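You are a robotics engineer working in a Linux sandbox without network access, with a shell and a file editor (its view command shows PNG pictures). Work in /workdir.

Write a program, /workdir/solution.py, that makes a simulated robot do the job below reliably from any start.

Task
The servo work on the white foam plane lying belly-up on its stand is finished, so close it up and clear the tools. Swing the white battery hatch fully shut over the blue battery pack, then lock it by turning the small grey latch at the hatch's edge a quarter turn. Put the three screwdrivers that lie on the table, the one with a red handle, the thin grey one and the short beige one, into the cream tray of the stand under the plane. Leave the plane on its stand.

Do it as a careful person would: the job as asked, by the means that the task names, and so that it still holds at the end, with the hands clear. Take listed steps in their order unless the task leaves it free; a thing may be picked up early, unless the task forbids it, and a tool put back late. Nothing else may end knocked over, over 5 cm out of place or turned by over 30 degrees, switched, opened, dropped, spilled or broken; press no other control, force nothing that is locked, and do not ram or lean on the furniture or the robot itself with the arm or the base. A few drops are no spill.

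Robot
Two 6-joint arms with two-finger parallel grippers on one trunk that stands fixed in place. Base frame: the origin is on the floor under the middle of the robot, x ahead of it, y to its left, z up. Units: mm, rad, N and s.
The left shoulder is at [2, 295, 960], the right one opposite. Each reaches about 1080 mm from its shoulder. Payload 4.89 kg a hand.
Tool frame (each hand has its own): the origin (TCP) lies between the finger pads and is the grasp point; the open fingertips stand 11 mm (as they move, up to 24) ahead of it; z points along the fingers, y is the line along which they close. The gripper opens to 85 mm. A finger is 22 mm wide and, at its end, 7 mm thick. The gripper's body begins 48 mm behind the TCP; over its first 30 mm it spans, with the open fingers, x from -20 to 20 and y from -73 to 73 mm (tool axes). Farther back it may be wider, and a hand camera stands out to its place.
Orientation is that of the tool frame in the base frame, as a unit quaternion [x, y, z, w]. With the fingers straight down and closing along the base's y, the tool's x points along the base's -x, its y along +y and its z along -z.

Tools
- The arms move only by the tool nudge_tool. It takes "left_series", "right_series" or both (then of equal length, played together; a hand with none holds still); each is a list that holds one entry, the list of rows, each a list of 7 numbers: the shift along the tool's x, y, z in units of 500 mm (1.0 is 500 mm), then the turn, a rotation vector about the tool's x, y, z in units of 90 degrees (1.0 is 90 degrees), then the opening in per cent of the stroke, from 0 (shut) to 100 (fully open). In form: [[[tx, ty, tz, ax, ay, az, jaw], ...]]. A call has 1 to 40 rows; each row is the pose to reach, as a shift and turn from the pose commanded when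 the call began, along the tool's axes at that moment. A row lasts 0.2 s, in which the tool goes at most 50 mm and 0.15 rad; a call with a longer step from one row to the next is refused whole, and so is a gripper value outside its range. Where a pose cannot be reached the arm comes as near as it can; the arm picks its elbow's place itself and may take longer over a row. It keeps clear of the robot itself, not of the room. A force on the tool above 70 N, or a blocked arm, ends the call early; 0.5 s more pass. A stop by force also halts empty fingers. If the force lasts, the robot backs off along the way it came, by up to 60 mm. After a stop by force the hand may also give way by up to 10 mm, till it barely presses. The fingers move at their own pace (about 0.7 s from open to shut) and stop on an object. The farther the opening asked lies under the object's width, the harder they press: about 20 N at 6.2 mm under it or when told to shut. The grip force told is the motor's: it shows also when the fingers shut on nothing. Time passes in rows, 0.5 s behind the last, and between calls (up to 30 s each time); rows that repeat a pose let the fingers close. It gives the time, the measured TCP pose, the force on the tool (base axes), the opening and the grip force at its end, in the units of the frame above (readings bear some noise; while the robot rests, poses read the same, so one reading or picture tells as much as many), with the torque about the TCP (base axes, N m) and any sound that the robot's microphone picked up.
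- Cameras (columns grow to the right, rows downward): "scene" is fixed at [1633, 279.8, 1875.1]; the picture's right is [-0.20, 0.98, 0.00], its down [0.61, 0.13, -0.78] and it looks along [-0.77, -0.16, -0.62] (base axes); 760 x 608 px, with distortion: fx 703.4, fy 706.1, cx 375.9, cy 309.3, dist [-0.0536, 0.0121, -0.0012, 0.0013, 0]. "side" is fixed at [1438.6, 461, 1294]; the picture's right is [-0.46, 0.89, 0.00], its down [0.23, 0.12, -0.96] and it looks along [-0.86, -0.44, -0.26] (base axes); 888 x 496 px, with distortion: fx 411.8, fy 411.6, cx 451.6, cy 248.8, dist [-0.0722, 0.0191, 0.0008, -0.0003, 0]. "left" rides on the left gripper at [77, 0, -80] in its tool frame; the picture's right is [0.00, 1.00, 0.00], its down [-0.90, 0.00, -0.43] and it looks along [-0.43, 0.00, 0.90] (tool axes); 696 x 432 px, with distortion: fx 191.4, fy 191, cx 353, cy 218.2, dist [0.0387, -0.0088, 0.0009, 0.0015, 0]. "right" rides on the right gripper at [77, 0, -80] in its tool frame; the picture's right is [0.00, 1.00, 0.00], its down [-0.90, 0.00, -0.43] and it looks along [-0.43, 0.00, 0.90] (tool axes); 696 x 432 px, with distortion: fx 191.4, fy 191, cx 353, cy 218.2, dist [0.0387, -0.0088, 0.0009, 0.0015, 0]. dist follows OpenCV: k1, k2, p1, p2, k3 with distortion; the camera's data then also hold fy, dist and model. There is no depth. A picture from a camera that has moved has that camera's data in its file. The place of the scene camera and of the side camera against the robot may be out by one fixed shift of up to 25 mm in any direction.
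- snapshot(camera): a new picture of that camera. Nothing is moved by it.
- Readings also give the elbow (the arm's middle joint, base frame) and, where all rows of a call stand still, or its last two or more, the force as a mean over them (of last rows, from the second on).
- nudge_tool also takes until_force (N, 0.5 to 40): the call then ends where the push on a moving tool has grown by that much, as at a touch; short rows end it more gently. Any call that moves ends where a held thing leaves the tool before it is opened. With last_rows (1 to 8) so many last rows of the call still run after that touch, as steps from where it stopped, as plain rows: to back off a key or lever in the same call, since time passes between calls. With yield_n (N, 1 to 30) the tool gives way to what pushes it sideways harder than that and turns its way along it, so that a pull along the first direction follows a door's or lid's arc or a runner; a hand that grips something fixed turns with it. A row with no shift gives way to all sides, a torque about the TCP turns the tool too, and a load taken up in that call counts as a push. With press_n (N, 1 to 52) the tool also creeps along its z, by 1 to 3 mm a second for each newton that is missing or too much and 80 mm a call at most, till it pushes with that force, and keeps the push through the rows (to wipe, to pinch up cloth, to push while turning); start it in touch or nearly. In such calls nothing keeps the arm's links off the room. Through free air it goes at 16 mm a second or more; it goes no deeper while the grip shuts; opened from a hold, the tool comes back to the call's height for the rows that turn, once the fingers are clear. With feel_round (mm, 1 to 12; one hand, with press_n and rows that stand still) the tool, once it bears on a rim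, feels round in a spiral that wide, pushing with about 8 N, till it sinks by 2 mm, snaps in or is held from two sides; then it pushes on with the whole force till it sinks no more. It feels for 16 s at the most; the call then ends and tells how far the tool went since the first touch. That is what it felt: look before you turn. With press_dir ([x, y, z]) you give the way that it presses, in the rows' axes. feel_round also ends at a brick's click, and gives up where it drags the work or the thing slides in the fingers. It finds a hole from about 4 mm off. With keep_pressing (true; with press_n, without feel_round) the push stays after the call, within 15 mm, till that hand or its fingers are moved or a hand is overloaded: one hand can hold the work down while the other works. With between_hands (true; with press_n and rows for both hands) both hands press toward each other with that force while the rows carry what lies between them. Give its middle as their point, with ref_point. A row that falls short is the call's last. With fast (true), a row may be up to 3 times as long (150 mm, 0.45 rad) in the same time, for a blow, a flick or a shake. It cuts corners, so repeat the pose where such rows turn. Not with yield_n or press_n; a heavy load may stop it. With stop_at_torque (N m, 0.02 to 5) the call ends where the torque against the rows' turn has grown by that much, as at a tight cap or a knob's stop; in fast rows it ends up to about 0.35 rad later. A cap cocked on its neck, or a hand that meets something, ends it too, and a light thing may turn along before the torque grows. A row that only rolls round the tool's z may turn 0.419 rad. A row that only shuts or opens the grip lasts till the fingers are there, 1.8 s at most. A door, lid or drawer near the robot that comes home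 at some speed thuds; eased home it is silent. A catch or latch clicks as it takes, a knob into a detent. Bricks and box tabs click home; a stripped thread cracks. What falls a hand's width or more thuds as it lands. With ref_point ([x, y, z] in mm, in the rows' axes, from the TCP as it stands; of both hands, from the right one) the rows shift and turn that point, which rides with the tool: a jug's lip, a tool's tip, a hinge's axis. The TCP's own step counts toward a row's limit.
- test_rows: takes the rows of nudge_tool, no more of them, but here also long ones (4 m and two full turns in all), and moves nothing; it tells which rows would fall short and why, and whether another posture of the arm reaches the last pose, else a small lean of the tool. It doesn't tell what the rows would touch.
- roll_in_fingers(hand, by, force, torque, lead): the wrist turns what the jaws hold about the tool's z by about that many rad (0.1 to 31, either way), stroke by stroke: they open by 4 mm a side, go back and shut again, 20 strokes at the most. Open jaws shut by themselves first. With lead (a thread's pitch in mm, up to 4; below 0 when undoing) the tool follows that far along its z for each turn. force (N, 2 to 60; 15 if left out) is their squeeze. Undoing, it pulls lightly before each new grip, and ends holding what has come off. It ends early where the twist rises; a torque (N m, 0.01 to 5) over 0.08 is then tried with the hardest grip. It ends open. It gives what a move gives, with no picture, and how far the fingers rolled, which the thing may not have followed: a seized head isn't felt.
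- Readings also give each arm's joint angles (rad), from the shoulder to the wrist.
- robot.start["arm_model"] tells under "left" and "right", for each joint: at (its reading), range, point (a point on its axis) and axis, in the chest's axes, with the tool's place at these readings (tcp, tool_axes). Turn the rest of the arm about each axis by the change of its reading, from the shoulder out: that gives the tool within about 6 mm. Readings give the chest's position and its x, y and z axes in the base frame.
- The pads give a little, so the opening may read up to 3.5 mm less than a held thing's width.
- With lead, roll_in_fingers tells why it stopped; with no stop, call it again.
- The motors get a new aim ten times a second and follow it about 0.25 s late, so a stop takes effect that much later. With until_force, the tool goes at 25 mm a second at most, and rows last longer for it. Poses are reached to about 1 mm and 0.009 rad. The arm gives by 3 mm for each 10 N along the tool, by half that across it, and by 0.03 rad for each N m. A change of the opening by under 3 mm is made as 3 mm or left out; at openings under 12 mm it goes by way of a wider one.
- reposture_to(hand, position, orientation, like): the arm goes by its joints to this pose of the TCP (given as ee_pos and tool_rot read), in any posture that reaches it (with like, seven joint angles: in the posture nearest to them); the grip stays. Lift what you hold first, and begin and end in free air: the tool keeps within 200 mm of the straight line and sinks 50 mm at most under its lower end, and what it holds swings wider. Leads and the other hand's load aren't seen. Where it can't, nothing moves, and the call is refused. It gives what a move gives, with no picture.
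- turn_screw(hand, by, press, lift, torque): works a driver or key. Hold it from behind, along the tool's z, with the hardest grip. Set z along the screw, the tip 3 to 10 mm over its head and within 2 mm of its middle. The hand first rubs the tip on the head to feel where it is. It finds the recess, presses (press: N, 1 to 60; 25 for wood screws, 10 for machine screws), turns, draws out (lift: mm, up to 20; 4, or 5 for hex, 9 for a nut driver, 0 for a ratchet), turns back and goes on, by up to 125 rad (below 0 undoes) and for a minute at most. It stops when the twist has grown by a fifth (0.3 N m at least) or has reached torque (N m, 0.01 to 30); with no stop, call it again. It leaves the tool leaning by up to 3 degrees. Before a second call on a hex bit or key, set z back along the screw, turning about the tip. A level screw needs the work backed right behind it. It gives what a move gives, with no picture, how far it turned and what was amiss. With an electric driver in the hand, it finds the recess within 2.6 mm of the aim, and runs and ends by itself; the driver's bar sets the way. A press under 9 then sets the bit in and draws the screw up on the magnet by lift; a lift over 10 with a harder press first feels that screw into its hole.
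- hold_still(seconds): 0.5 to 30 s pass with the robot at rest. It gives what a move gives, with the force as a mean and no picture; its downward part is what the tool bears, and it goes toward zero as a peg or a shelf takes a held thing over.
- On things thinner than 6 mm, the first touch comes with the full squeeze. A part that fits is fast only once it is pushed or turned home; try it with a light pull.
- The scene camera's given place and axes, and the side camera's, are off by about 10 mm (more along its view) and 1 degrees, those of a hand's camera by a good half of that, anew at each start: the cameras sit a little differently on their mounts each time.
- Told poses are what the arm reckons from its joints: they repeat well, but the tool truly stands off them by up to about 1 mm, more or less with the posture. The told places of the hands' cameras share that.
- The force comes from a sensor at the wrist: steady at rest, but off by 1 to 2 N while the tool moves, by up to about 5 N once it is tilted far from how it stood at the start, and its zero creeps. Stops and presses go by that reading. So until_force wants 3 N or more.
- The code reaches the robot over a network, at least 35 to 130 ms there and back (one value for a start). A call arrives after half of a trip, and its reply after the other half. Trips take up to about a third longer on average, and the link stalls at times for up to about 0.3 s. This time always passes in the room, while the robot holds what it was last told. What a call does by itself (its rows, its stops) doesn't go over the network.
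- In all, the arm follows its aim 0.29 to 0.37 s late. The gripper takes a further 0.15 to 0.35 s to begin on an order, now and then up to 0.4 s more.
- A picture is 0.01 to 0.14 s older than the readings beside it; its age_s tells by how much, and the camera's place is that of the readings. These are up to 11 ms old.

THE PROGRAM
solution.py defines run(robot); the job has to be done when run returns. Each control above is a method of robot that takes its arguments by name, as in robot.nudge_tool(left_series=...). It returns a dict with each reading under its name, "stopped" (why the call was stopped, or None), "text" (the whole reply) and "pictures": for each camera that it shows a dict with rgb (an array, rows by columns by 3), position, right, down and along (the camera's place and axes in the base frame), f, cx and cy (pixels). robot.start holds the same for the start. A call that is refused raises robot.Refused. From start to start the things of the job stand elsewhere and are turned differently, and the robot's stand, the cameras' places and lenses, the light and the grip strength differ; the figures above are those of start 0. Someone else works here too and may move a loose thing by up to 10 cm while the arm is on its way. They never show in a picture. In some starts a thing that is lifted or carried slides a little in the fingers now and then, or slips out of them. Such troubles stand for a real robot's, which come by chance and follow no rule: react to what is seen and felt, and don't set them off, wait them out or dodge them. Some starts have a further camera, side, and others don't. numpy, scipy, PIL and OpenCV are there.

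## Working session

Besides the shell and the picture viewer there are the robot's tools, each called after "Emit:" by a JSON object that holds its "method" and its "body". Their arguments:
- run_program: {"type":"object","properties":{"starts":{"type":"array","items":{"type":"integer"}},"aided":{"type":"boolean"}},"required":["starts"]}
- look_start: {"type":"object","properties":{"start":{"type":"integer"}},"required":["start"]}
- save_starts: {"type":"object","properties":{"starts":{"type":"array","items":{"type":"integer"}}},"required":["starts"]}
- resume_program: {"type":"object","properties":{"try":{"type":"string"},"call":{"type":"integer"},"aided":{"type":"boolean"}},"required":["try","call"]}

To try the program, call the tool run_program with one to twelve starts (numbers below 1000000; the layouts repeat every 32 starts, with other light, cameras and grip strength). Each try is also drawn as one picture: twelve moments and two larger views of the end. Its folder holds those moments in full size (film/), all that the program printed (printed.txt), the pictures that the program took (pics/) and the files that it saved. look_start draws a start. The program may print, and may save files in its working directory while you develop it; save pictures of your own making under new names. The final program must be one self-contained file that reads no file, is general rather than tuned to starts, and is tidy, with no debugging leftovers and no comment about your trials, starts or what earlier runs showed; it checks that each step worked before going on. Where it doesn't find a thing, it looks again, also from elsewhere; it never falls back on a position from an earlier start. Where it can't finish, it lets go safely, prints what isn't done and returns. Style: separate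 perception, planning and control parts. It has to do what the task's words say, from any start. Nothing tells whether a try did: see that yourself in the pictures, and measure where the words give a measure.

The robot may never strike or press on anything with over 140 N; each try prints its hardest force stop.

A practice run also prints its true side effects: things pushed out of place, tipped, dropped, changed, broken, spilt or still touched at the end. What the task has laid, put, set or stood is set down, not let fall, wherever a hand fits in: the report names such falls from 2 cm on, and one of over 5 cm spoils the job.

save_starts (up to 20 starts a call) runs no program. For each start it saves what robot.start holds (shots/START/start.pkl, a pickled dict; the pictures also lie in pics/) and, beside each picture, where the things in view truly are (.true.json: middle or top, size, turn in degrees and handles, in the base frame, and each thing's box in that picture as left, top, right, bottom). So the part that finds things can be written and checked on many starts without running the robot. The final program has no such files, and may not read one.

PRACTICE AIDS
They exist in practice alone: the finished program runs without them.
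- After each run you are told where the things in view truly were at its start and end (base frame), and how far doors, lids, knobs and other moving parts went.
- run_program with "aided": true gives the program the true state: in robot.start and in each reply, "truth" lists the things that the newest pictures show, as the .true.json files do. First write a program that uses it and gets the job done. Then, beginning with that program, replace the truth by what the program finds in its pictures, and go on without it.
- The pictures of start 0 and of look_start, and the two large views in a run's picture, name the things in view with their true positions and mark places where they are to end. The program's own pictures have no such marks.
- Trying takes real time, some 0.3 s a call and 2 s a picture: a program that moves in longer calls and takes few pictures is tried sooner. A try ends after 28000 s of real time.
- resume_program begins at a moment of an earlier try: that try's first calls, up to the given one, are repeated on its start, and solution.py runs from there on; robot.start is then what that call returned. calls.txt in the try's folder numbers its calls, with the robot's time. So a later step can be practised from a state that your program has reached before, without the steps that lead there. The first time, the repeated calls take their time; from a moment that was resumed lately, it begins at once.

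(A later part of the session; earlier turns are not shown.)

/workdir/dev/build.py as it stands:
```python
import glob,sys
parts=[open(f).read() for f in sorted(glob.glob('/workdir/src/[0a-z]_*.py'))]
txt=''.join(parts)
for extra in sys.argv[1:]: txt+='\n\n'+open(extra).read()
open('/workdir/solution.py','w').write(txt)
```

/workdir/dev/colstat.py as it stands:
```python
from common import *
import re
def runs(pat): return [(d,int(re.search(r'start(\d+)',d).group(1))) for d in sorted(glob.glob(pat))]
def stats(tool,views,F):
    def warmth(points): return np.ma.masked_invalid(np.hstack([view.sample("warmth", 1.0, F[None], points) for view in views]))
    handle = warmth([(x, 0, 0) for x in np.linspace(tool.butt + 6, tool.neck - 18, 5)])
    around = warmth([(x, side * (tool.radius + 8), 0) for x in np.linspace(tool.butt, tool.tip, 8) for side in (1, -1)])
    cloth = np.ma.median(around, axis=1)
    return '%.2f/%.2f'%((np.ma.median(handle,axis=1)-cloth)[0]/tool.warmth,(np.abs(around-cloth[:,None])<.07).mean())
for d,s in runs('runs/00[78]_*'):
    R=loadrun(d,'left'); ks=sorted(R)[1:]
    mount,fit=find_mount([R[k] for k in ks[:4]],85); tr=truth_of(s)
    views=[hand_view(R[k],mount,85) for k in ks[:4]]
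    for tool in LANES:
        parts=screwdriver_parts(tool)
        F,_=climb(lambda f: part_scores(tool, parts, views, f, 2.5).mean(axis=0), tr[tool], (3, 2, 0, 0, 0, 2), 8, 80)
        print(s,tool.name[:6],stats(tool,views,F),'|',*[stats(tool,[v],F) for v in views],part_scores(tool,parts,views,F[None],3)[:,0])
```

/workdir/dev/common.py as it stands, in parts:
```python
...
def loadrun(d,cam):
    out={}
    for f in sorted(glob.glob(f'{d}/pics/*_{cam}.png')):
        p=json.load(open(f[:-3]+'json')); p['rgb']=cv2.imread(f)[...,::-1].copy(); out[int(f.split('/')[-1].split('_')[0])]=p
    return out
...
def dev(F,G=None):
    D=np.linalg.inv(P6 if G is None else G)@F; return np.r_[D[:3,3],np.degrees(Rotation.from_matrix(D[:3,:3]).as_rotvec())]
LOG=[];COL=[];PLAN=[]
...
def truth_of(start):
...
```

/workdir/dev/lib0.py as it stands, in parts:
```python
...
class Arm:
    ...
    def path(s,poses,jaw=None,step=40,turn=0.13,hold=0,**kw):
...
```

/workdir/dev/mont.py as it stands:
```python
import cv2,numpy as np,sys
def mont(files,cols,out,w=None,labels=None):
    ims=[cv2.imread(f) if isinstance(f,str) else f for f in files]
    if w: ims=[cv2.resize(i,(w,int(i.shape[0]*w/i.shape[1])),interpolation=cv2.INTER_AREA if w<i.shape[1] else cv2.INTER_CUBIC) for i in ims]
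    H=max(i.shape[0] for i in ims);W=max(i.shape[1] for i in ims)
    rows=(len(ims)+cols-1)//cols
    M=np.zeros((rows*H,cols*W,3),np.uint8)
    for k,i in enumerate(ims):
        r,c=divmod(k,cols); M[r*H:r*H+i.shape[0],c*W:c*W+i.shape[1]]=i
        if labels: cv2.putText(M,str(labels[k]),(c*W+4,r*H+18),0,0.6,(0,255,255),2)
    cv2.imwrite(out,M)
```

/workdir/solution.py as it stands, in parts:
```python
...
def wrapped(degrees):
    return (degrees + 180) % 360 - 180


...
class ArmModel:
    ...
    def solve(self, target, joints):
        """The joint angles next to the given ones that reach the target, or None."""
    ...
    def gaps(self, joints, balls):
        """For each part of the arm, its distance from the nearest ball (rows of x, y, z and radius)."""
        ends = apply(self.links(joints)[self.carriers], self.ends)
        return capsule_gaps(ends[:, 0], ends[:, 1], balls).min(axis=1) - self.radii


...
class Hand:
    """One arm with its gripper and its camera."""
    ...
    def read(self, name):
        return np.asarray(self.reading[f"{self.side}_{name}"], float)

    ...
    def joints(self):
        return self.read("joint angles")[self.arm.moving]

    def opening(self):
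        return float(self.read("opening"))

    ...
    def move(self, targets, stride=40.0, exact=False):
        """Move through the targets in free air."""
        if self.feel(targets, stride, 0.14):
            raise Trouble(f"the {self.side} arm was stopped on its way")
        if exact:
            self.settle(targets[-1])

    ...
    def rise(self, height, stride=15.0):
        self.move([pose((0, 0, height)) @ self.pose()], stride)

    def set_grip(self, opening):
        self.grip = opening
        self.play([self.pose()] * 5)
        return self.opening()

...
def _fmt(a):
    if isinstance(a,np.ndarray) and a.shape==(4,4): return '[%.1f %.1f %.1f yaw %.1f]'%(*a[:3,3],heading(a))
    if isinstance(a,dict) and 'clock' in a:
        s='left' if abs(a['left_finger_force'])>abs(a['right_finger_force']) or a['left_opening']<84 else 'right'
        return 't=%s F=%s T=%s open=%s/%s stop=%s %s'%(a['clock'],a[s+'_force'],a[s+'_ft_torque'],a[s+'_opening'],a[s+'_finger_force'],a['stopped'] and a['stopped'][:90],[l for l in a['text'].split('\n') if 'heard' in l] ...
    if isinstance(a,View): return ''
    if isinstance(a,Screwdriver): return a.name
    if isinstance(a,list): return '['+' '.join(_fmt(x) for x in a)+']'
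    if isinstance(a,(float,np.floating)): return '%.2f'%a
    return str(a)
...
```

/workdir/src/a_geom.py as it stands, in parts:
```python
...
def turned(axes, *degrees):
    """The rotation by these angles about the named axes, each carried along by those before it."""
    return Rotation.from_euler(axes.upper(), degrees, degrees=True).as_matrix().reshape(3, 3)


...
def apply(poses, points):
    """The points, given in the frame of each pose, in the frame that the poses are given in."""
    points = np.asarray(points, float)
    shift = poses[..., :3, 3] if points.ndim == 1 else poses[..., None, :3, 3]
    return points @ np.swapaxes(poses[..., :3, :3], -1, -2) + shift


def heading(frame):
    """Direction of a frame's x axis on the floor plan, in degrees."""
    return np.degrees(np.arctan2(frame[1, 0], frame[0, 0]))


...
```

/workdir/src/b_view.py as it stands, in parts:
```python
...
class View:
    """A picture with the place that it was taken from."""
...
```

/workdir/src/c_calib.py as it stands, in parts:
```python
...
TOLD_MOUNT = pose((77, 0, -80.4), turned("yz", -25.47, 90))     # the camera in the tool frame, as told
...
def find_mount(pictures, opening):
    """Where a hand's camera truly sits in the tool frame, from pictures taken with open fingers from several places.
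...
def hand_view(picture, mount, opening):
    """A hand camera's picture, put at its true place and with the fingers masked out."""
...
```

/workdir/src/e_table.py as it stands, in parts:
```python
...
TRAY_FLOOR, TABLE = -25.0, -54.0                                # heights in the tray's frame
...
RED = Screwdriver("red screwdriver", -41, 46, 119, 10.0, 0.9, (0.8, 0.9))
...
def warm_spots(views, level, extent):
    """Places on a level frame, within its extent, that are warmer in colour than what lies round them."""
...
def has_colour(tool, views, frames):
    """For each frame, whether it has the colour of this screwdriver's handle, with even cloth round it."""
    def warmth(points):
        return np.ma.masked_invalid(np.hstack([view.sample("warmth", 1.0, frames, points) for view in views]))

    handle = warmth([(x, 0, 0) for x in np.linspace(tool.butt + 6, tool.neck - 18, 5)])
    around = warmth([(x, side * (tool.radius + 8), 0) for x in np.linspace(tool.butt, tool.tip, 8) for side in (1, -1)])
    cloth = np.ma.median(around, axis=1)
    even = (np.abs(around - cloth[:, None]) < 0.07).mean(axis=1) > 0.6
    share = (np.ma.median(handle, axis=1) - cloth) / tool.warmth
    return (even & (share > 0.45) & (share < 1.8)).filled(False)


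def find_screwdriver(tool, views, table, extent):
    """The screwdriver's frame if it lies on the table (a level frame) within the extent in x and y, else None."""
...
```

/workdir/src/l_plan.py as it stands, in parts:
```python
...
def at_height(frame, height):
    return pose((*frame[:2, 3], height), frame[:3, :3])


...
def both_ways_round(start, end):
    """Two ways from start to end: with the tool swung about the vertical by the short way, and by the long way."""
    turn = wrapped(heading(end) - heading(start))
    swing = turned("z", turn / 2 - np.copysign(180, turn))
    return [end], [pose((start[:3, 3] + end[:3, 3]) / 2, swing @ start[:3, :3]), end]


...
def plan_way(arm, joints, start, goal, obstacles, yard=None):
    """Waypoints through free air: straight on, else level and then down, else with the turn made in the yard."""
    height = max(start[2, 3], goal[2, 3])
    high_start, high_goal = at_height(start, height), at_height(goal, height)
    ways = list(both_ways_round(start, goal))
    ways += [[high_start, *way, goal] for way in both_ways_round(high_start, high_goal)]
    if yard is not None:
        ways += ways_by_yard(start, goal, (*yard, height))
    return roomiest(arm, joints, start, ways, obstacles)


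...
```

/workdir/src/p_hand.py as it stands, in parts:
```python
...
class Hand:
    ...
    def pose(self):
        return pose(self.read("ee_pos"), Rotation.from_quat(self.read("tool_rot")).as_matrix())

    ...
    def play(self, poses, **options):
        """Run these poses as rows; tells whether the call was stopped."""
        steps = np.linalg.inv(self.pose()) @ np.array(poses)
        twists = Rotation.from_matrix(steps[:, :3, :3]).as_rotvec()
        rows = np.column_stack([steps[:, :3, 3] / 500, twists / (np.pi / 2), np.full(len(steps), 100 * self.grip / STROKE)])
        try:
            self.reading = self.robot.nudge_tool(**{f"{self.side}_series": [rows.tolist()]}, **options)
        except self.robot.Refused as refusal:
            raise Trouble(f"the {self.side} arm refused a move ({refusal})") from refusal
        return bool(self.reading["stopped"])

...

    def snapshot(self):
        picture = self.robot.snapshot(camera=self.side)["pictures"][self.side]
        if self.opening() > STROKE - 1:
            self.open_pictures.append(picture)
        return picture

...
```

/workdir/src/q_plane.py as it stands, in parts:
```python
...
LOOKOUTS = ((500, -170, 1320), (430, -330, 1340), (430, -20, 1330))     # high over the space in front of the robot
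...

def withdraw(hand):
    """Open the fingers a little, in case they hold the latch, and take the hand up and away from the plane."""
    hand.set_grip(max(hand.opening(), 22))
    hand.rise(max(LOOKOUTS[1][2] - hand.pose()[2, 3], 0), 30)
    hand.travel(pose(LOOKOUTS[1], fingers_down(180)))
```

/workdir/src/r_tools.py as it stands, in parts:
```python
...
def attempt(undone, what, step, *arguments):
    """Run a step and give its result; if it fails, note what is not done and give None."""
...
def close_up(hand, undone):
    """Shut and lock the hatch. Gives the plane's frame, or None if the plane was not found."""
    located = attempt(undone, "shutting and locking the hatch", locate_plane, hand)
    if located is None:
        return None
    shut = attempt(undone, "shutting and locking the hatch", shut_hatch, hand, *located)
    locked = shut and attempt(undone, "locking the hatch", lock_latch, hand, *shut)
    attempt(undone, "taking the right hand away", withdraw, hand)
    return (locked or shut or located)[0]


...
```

```bash
cd /workdir && cat > dev/t.py <<'E'
from common import *
s=26
R=loadrun(f'runs/008_start{s}','left'); ks=sorted(R)[1:]
mount,fit=find_mount([R[k] for k in ks[:4]],85); tr=truth_of(s)
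T=pose((740.4,-71.2,815.7),turned('z',-11.6))@pose((0,0,TABLE))
for kk in (ks[:4],(87,89,92,94),(96,99,101)):
    views=[hand_view(R[k],mount,85) for k in kk]
    LOG.clear()
    f=find_screwdriver(RED,views,T,((-350,450),(-50,700)))
    print(f is not None)
    for l in LOG[:3]: print(dev(l[1],tr[RED]),l[2],has_colour(RED,views,l[1][None]))
    sp=warm_spots(views,T@pose((0,0,9.5)),((-350,450),(-50,700))); loc=apply(np.linalg.inv(tr[RED])@T,sp); print(loc[(abs(loc[:,0])<50)&(abs(loc[:,1])<15)][:,:2].T)
E
python3 dev/t.py
```

```text
True
[-1.22  0.68  1.7   0.    0.    0.01] [0.73 0.75 0.73 0.64 0.59] [ True]
[   2.31    0.61    1.7    -0.     -0.   -179.86] [ 0.72  0.72  0.68  0.69 -0.  ] [ True]
[ -75.84 -117.33    1.7     0.      0.     38.1 ] [0.38 0.29 0.36 0.79 0.01] [False]
[[ 41.98  39.03  36.08  33.13  30.19  27.24  24.29  21.34  18.39  15.44  41.43  38.48  35.53  32.58  29.63  26.68  23.74  20.79  17.84  14.89  11.94   8.99   6.04   3.09   0.15  43.83  40.88  37.93
   34.98  32.03  29.08  26.13  23.18  20.24  17.29  14.34  11.39   8.44   5.49   2.54  -0.41  -3.36  -6.3   -9.25 -12.2   40.33  37.38  34.43  31.48  28.53  25.58  22.63  19.68  16.73  13.79  10.84
    7.89   4.94   1.99  -0.96  -3.91  -6.86  -9.8  -12.75 -15.7  -18.65 -21.6  -24.55 -27.5   39.77  36.82  33.88  30.93  27.98  25.03  22.08  19.13  16.18  13.23  10.29   7.34   4.39   1.44  -1.51
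   -4.46  -7.41 -10.36 -13.31 -16.25 -19.2  -22.15 -25.1  -28.05 -31.   -33.95 -36.9   24.48  21.53  18.58  15.63  12.68   9.73   6.78   3.84   0.89  -2.06  -5.01  -7.96 -10.91 -13.86 -16.81 -19.75
  -22.7  -25.65 -28.6  -31.55 -34.5  -37.45 -40.4   18.03  15.08  12.13   9.18   6.23   3.28   0.34  -2.61  -5.56  -8.51 -11.46 -14.41 -17.36 -20.31 -23.26 -26.2  -29.15 -32.1  -35.05 -38.   -40.95
    2.73  -0.22  -3.17  -6.11  -9.06 -12.01 -14.96 -17.91 -20.86 -23.81 -26.76 -29.7  -32.65 -35.6  -38.55 -41.5  -12.56 -15.51 -18.46 -21.41 -24.36 -27.31 -30.26 -33.21 -36.15 -39.1  -27.86 -30.81
  -33.76 -36.71]
 [  5.7    6.25   6.8    7.36   7.91   8.46   9.01   9.56  10.11  10.67   2.75   3.3    3.85   4.41   4.96   5.51   6.06   6.61   7.17   7.72   8.27   8.82   9.37   9.93  10.48  -0.75  -0.2    0.35
    0.91   1.46   2.01   2.56   3.11   3.67   4.22   4.77   5.32   5.87   6.42   6.98   7.53   8.08   8.63   9.18   9.74  -3.15  -2.59  -2.04  -1.49  -0.94  -0.39   0.16   0.72   1.27   1.82   2.37
    2.92   3.48   4.03   4.58   5.13   5.68   6.23   6.79   7.34   7.89   8.44   8.99   9.55  -6.1   -5.54  -4.99  -4.44  -3.89  -3.34  -2.78  -2.23  -1.68  -1.13  -0.58  -0.03   0.53   1.08   1.63
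    2.18   2.73   3.29   3.84   4.39   4.94   5.49   6.05   6.6    7.15   7.7    8.25  -6.29  -5.73  -5.18  -4.63  -4.08  -3.53  -2.97  -2.42  -1.87  -1.32  -0.77  -0.21   0.34   0.89   1.44   1.99
    2.54   3.1    3.65   4.2    4.75   5.3    5.86  -8.13  -7.58  -7.03  -6.47  -5.92  -5.37  -4.82  -4.27  -3.72  -3.16  -2.61  -2.06  -1.51  -0.96  -0.4    0.15   0.7    1.25   1.8    2.36   2.91
   -8.32  -7.77  -7.22  -6.66  -6.11  -5.56  -5.01  -4.46  -3.9   -3.35  -2.8   -2.25  -1.7   -1.15  -0.59  -0.04  -8.51  -7.96  -7.41  -6.85  -6.3   -5.75  -5.2   -4.65  -4.09  -3.54  -8.7   -8.15
   -7.6   -7.04]]
True
[  2.16   0.35   1.7    0.     0.   179.74] [ 0.61  0.66  0.62  0.57 -0.02] [ True]
[-1.05  0.42  1.7   0.    0.   -0.35] [0.67 0.63 0.62 0.55 0.56] [ True]
[  22.54 -133.84    1.7     0.      0.    133.66] [ 0.2   0.27  0.53 -0.05  0.22] [False]
[[ 39.03  36.08  33.13  30.19  27.24  24.29  21.34  18.39  15.44  41.43  38.48  35.53  32.58  29.63  26.68  23.74  20.79  17.84  14.89  11.94   8.99   6.04   3.09   0.15  43.83  40.88  37.93  34.98
   32.03  29.08  26.13  23.18  20.24  17.29  14.34  11.39   8.44   5.49   2.54  -0.41  -3.36  -6.3   -9.25 -12.2  -15.15  40.33  37.38  34.43  31.48  28.53  25.58  22.63  19.68  16.73  13.79  10.84
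    7.89   4.94   1.99  -0.96  -3.91  -6.86  -9.8  -12.75 -15.7  -18.65 -21.6  -24.55 -27.5  -30.45  39.77  36.82  33.88  30.93  27.98  25.03  22.08  19.13  16.18  13.23  10.29   7.34   4.39   1.44
   -1.51  -4.46  -7.41 -10.36 -13.31 -16.25 -19.2  -22.15 -25.1  -28.05 -31.   -33.95 -36.9   33.32  30.38  27.43  24.48  21.53  18.58  15.63  12.68   9.73   6.78   3.84   0.89  -2.06  -5.01  -7.96
  -10.91 -13.86 -16.81 -19.75 -22.7  -25.65 -28.6  -31.55 -34.5  -37.45 -40.4   18.03  15.08  12.13   9.18   6.23   3.28   0.34  -2.61  -5.56  -8.51 -11.46 -14.41 -17.36 -20.31 -23.26 -26.2  -29.15
  -32.1  -35.05 -38.   -40.95   5.68   2.73  -0.22  -3.17  -6.11  -9.06 -12.01 -14.96 -17.91 -20.86 -23.81 -26.76 -29.7  -32.65 -35.6  -38.55 -41.5   -9.61 -12.56 -15.51 -18.46 -21.41 -24.36 -27.31
  -30.26 -33.21 -36.15 -39.1  -24.91 -27.86 -30.81 -33.76 -36.71]
 [  6.25   6.8    7.36   7.91   8.46   9.01   9.56  10.11  10.67   2.75   3.3    3.85   4.41   4.96   5.51   6.06   6.61   7.17   7.72   8.27   8.82   9.37   9.93  10.48  -0.75  -0.2    0.35   0.91
    1.46   2.01   2.56   3.11   3.67   4.22   4.77   5.32   5.87   6.42   6.98   7.53   8.08   8.63   9.18   9.74  10.29  -3.15  -2.59  -2.04  -1.49  -0.94  -0.39   0.16   0.72   1.27   1.82   2.37
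    2.92   3.48   4.03   4.58   5.13   5.68   6.23   6.79   7.34   7.89   8.44   8.99   9.55  10.1   -6.1   -5.54  -4.99  -4.44  -3.89  -3.34  -2.78  -2.23  -1.68  -1.13  -0.58  -0.03   0.53   1.08
    1.63   2.18   2.73   3.29   3.84   4.39   4.94   5.49   6.05   6.6    7.15   7.7    8.25  -7.94  -7.39  -6.84  -6.29  -5.73  -5.18  -4.63  -4.08  -3.53  -2.97  -2.42  -1.87  -1.32  -0.77  -0.21
    0.34   0.89   1.44   1.99   2.54   3.1    3.65   4.2    4.75   5.3    5.86  -8.13  -7.58  -7.03  -6.47  -5.92  -5.37  -4.82  -4.27  -3.72  -3.16  -2.61  -2.06  -1.51  -0.96  -0.4    0.15   0.7
    1.25   1.8    2.36   2.91  -8.87  -8.32  -7.77  -7.22  -6.66  -6.11  -5.56  -5.01  -4.46  -3.9   -3.35  -2.8   -2.25  -1.7   -1.15  -0.59  -0.04  -9.06  -8.51  -7.96  -7.41  -6.85  -6.3   -5.75
   -5.2   -4.65  -4.09  -3.54  -9.25  -8.7   -8.15  -7.6   -7.04]]
True
[   1.24    0.54    1.7    -0.     -0.   -179.87] [0.63 0.66 0.64 0.59 0.  ] [ True]
[-1.79  0.68  1.7   0.    0.    0.46] [0.67 0.65 0.61 0.59 0.52] [ True]
[-18.27   0.43   1.7    0.     0.   179.94] [ 0.57  0.57  0.29  0.   -0.02] [ True]
[[ 39.03  36.08  33.13  30.19  27.24  24.29  21.34  18.39  41.43  38.48  35.53  32.58  29.63  26.68  23.74  20.79  17.84  14.89  11.94   8.99   6.04   3.09  43.83  40.88  37.93  34.98  32.03  29.08
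   26.13  23.18  20.24  17.29  14.34  11.39   8.44   5.49   2.54  -0.41  -3.36  -6.3   -9.25 -12.2   40.33  37.38  34.43  31.48  28.53  25.58  22.63  19.68  16.73  13.79  10.84   7.89   4.94   1.99
   -0.96  -3.91  -6.86  -9.8  -12.75 -15.7  -18.65 -21.6  -24.55 -27.5   39.77  36.82  33.88  30.93  27.98  25.03  22.08  19.13  16.18  13.23  10.29   7.34   4.39   1.44  -1.51  -4.46  -7.41 -10.36
  -13.31 -16.25 -19.2  -22.15 -25.1  -28.05 -31.   -33.95 -36.9   33.32  30.38  27.43  24.48  21.53  18.58  15.63  12.68   9.73   6.78   3.84   0.89  -2.06  -5.01  -7.96 -10.91 -13.86 -16.81 -19.75
  -22.7  -25.65 -28.6  -31.55 -34.5  -37.45 -40.4   20.98  18.03  15.08  12.13   9.18   6.23   3.28   0.34  -2.61  -5.56  -8.51 -11.46 -14.41 -17.36 -20.31 -23.26 -26.2  -29.15 -32.1  -35.05 -38.
  -40.95 -43.9    8.63   5.68   2.73  -0.22  -3.17  -6.11  -9.06 -12.01 -14.96 -17.91 -20.86 -23.81 -26.76 -29.7  -32.65 -35.6  -38.55 -41.5  -44.45  -9.61 -12.56 -15.51 -18.46 -21.41 -24.36 -27.31
  -30.26 -33.21 -36.15 -39.1  -42.05 -21.96 -24.91 -27.86 -30.81 -33.76 -36.71 -39.65]
 [  6.25   6.8    7.36   7.91   8.46   9.01   9.56  10.11   2.75   3.3    3.85   4.41   4.96   5.51   6.06   6.61   7.17   7.72   8.27   8.82   9.37   9.93  -0.75  -0.2    0.35   0.91   1.46   2.01
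    2.56   3.11   3.67   4.22   4.77   5.32   5.87   6.42   6.98   7.53   8.08   8.63   9.18   9.74  -3.15  -2.59  -2.04  -1.49  -0.94  -0.39   0.16   0.72   1.27   1.82   2.37   2.92   3.48   4.03
    4.58   5.13   5.68   6.23   6.79   7.34   7.89   8.44   8.99   9.55  -6.1   -5.54  -4.99  -4.44  -3.89  -3.34  -2.78  -2.23  -1.68  -1.13  -0.58  -0.03   0.53   1.08   1.63   2.18   2.73   3.29
    3.84   4.39   4.94   5.49   6.05   6.6    7.15   7.7    8.25  -7.94  -7.39  -6.84  -6.29  -5.73  -5.18  -4.63  -4.08  -3.53  -2.97  -2.42  -1.87  -1.32  -0.77  -0.21   0.34   0.89   1.44   1.99
    2.54   3.1    3.65   4.2    4.75   5.3    5.86  -8.68  -8.13  -7.58  -7.03  -6.47  -5.92  -5.37  -4.82  -4.27  -3.72  -3.16  -2.61  -2.06  -1.51  -0.96  -0.4    0.15   0.7    1.25   1.8    2.36
    2.91   3.46  -9.42  -8.87  -8.32  -7.77  -7.22  -6.66  -6.11  -5.56  -5.01  -4.46  -3.9   -3.35  -2.8   -2.25  -1.7   -1.15  -0.59  -0.04   0.51  -9.06  -8.51  -7.96  -7.41  -6.85  -6.3   -5.75
   -5.2   -4.65  -4.09  -3.54  -2.99  -9.8   -9.25  -8.7   -8.15  -7.6   -7.04  -6.49]]
```

```bash
cd /workdir && sed -n 62,92p runs/008_start26/calls.txt | tr '\n' ';' | sed 's/nudge_tool/n/g; s/snapshot/SNAP/g'; echo; python3 - <<'E'
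import sys; sys.path.insert(0,'dev')
from common import *
R=loadrun('runs/008_start26','left'); T=truth_of(26)['tray']
for k in sorted(R)[:19]:
    v=View(R[k]); t=np.linalg.inv(T)@v.told@np.linalg.inv(TOLD_MOUNT); print(k,np.round(t[:3,3]),round(heading(t)),end='; ')
E
```

```text
62 116.0 s n;63 117.7 s n;64 119.7 s n;65 124.2 s n;66 124.3 s SNAP;67 126.6 s n;68 126.7 s SNAP;69 130.1 s n;70 130.2 s SNAP;71 134.1 s n;72 134.2 s SNAP;73 137.7 s n;74 137.8 s SNAP;75 140.0 s n;76 140.1 s SNAP;77 142.3 s n;78 142.4 s SNAP;79 146.3 s n;80 146.4 s SNAP;81 150.8 s n;82 150.9 s SNAP;83 152.9 s n;84 154.0 s n;85 158.3 s n;86 159.5 s n;87 161.9 s n;88 164.1 s n;89 164.2 s SNAP;90 168.4 s n;91 168.5 s SNAP;92 171.5 s n;
0 [-414.  131.  506.] -168; 52 [-50. 295. 251.] 92; 54 [-70. 326. 171.] -179; 57 [-70. 295. 151.] 136; 59 [-58. 245. 141.] 92; 62 [-122.  195.   59.] 146; 71 [-121.  195.   43.] 147; 73 [-61. 281.  43.] -90; 76 [-49. 110.  43.] -90; 85 [-60. 300. 151.] 135; 87 [-61. 331. 172.] -180; 89 [-40. 300. 253.] 90; 92 [ 59. 420. 201.] 180; 94 [ 60. 420. 203.] 90; 96 [-61. 481. 202.] 135; 99 [-120.  300.  122.] 180; 101 [-50. 201. 111.] 90; 104 [ 68. 358.  61.] -170; 112 [ 68. 357.  45.] -169; 
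```

```bash
cd /workdir && python3 - <<'E'
def sub(p,a,b):
    s=open(p).read(); assert a in s,(p,a); open(p,'w').write(s.replace(a,b))
sub('src/l_plan.py','''    turn = wrapped(heading(end) - heading(start))
    swing = turned("z", turn / 2 - np.copysign(180, turn))
    return [end], [pose((start[:3, 3] + end[:3, 3]) / 2, swing @ start[:3, :3]), end]
''','''    turn, middle = wrapped(heading(end) - heading(start)), (start[:3, 3] + end[:3, 3]) / 2
    return [[pose(middle, turned("z", swing / 2) @ start[:3, :3]), end] for swing in (turn, turn - np.copysign(360, turn))]
''')
sub('src/l_plan.py','ways = list(both_ways_round(start, goal))','ways = both_ways_round(start, goal)')
sub('src/e_table.py','''    handle = warmth([(x, 0, 0) for x in np.linspace(tool.butt + 6, tool.neck - 18, 5)])
''','''    along = np.linspace(tool.butt + 6, tool.neck - 18, 5)
    stripes = [np.ma.median(warmth([(x, y * tool.radius, 0) for x in along]), axis=1) for y in (-0.5, 0, 0.5)]
    handle = np.ma.stack(stripes).max(axis=0)                       # a highlight may run along one of the stripes
''')
sub('src/e_table.py','''    share = (np.ma.median(handle, axis=1) - cloth) / tool.warmth
    return (even & (share > 0.45) & (share < 1.8)).filled(False)''','''    share = (handle - cloth) / tool.warmth
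    return (even & (share > 0.4) & (share < 1.8)).filled(False)''')
sub('src/q_plane.py','''def withdraw(hand):''','def withdraw(hand, plane):')
sub('src/q_plane.py','''    hand.set_grip(max(hand.opening(), 22))
    hand.rise(max(LOOKOUTS[1][2] - hand.pose()[2, 3], 0), 30)
''','''    if hand.grip == 0:
        hand.set_grip(22)
    hand.move([at_height(hand.pose(), plane[2, 3] + 135)])
''')
sub('src/r_tools.py','''    attempt(undone, "taking the right hand away", withdraw, hand)
    return (locked or shut or located)[0]''','''    plane, _ = locked or shut or located
    attempt(undone, "taking the right hand away", withdraw, hand, plane)
    return plane''')
sub('dev/colstat.py','''    handle = warmth([(x, 0, 0) for x in np.linspace(tool.butt + 6, tool.neck - 18, 5)])
''','''    handle = np.ma.stack([np.ma.median(warmth([(x, y*tool.radius, 0) for x in np.linspace(tool.butt + 6, tool.neck - 18, 5)]),axis=1) for y in (-.5,0,.5)]).max(axis=0)[None]
''')
E
python3 dev/colstat.py 2>/dev/null | cut -c1-70 | awk '{printf "%s  ##  ", $0; if (NR%3==0) print ""}' | sed 's/\/1.00//g'
cat > dev/note.py <<'E'
np.set_printoptions(suppress=True,linewidth=220,precision=2)
LOG=[];COL=[];PLAN=[]
def _fmt(a):
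    if isinstance(a,np.ndarray) and a.shape==(4,4): return '[%.1f %.1f %.1f yaw %.1f]'%(*a[:3,3],heading(a))
    if isinstance(a,dict) and 'clock' in a:
        s=_SIDE[0]
        return 't=%s F=%s open=%s/%s stop=%s %s'%(a['clock'],a[s+'_force'],a[s+'_opening'],a[s+'_finger_force'],a['stopped'] and a['stopped'].replace('the force on the tool changed by as much as was asked','FELT').replace('stopped in row','').replace(' hand)',')')[:(24 if 'as was asked' in a['stopped'] else 120)],[l for l in a['text'].split('\n') if 'heard' in l] or '')
    if isinstance(a,View): return ''
    if isinstance(a,Screwdriver): return a.name.split()[-2]
    if isinstance(a,list): return '['+' '.join(_fmt(x) for x in a)+']'
    if isinstance(a,(float,np.floating)): return '%.2f'%a
    return str(a)
def NOTE(*a):
    with open('notes.txt','a') as f: print(*[_fmt(x) for x in a],file=f)
_SIDE=['right']
_play=Hand.play
def play(self,poses,**o):
    _SIDE[0]=self.side
    j=self.joints(); worst=(1e9,0)
    for p in poses:
        j=self.arm.solve(p,j)
        if j is None: break
        g=self.arm.gaps(j,self.obstacles)
        if g.min()<worst[0]: worst=(g.min(),int(g.argmin()))
    r=_play(self,poses,**o)
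    if worst[0]<12 or j is None: NOTE('  room',self.side,worst[0],'part',worst[1],'t',self.reading['clock'],'' if j is not None else 'NO IK')
    h=[l for l in self.reading['text'].split('\n') if 'heard' in l]
    if h or (r and not o): NOTE('  ..',self.reading)
    return r
Hand.play=play
_snap=Hand.snapshot
def snapshot(self):
    p=_snap(self)
    with open('snaps.txt','a') as f: print(self.side,self.reading['clock'],self.opening(),file=f)
    return p
Hand.snapshot=snapshot
E
cat > /tmp/empty.py <<'E'
def run(robot):
    pass
E
cp /tmp/empty.py solution.py
```

```text
3 short  0.95 | 0.87 1.04 0.96 0.95 [0.78 0.7  ##  3 red sc 1.01 | 1.14 0.99 1.04 1.16 [0.81 0.8  ##  3 thin g 0.93 | 0.87 0.91 0.98 0.98 [0.78 0.7  ##  
12 short  0.91 | 0.84 1.01 0.94 0.89 [0.76 0.  ##  12 red sc 0.66 | 0.85 0.59 0.59 0.92 [0.68 0.  ##  12 thin g 0.92 | 0.90 0.94 0.95 0.92 [0.78 0.  ##  
13 short  0.88 | 0.77 0.90 0.90 0.92 [0.75 0.  ##  13 red sc 0.58 | 0.77 0.55 0.56 0.63 [0.66 0.  ##  13 thin g 0.81 | 0.73 0.80 0.81 0.81 [0.74 0.  ##  
23 short  0.91 | 0.84 0.97 0.91 0.92 [0.75 0.  ##  23 red sc 0.92 | 0.92 0.83 0.97 1.07 [0.75 0.  ##  23 thin g 0.94 | 0.90 0.95 0.98 0.99 [0.76 0.  ##  
26 short  0.89 | 0.85 0.93 0.89 0.91 [0.73 0.  ##  26 red sc 0.90/0.91 | 0.82 0.85 0.95/0.81 1.07 [0.73 0.  ##  26 thin g 0.92 | 0.88 0.94 0.92 0.92 [0.72 0.  ##  
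```

Emit:
{"method": "resume_program", "body": {"try": "008_start12", "call": 38}}

```text
start 12: the program ran to its end; ended at 67 s after 0 calls; force stops 0; side effects: none; picture: runs/009_start12/film.png
truly, at the start (base frame, mm): battery hatch middle [721.0, -140.0, 1166.0], turned to 80.0 degrees (shut 0.0, open 165.0); hatch latch middle [650.0, -86.0, 1131.0], turned to 90.0 degrees (shut 0.0, open 90.0); flat screwdriver middle [923.0, 283.0, 770.0], turned -130.0 degrees; parts tray middle [741.0, -72.0, 797.0], turned 168.0 degrees; fine screwdriver middle [716.0, 232.0, 768.0], turned 135.0 degrees; pocket screwdriver middle [640.0, 166.0, 766.0], turned 135.0 degrees; elevator link adjuster middle [246.0, -55.0, 1092.0], turned to 360.0 degrees (shut 0.0, open 1080.0); elevator middle [209.0, -11.0, 1068.0], turned to 3.0 degrees (shut 0.0, open 30.0); right main wheel middle [646.0, 38.0, 1200.0], turned to -0.2 degrees (shut 0.0, open 360.0); rudder middle [181.0, -3.0, 976.0], turned to -3.0 degrees (shut 0.0, open 35.0)
truly, at the end (base frame, mm): battery hatch middle [726.0, -100.0, 1121.0], turned to -0.0 degrees (shut 0.0, open 165.0); hatch latch middle [653.0, -90.0, 1131.0], turned to 0.6 degrees (shut 0.0, open 90.0); flat screwdriver middle [923.0, 283.0, 770.0], turned -130.0 degrees; parts tray middle [741.0, -72.0, 797.0], turned 168.0 degrees; fine screwdriver middle [716.0, 232.0, 768.0], turned 135.0 degrees; pocket screwdriver middle [640.0, 166.0, 766.0], turned 135.0 degrees; right main wheel middle [646.0, 38.0, 1200.0], turned to -0.1 degrees (shut 0.0, open 360.0); left main wheel middle [603.0, -211.0, 1193.0], turned to -0.1 degrees (shut 0.0, open 360.0); nose wheel middle [873.0, -129.0, 1180.0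], turned to -0.1 degrees (shut 0.0, open 360.0); foam trainer plane middle [589.0, -76.0, 1037.0], turned 170.0 degrees; nose gear middle [874.0, -134.0, 1151.0], turned to 0.0 degrees (shut 0.0, open 40.0); steering clamp screw middle [849.0, -147.0, 1117.0], turned to 0.0 degrees (shut 0.0, open 360.0); elevator link adjuster middle [246.0, -55.0, 1092.0], turned to 360.0 degrees (shut 0.0, open 1080.0); elevator middle [209.0, -11.0, 1067.0], turned to 3.4 degrees (shut 0.0, open 30.0); propeller middle [988.0, -146.0, 1045.0], turned to 0.1 degrees (shut 0.0, open 360.0); model stand middle [671.0, -69.0, 939.0], turned 168.0 degrees
truly, parts that move: battery hatch turns from 0 (shut) to 165 (open) degrees: 80 at the start, -0 to 80 on the way, -0 at the end; hatch latch turns from 0 (shut) to 90 (open) degrees: 90 at the start, 0.6 to 90 on the way, 0.6 at the end; elevator link adjuster turns from 0 (shut) to 1080 (open) degrees: 360 at the start, 360 to 360 on the way, 360 at the end; elevator turns from 0 (shut) to 30 (open) degrees: 3 at the start, 3 to 3.4 on the way, 3.4 at the end; right main wheel turns from 0 (shut) to 360 (open) degrees: -0.2 at the start, -0.2 to -0.1 on the way, -0.1 at the end; rudder turns from 0 (shut) to 35 (open) degrees: -3 at the start, -3 to -3 on the way, -3 at the end; left main wheel turns from 0 (shut) to 360 (open) degrees: -0.2 at the start, -0.2 to -0.1 on the way, -0.1 at the end; nose wheel turns from 0 (shut) to 360 (open) degrees: -0.2 at the start, -0.2 to -0.1 on the way, -0.1 at the end
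```

```bash
cd /workdir && grep -c heard runs/008_*/printed.txt; grep -h -o "t=[0-9.]* .*heard.*" runs/008_*/printed.txt | sed 's/F=.*heard/heard/' ; python3 dev/build.py dev/note.py && python3 -c "import solution"
```

```text
runs/008_start12/printed.txt:1
runs/008_start13/printed.txt:1
runs/008_start23/printed.txt:1
runs/008_start26/printed.txt:1
t=29.9 heard: thud']
t=27.9 heard: thud']
t=28.6 heard: thud']
t=30.2 heard: thud']
```

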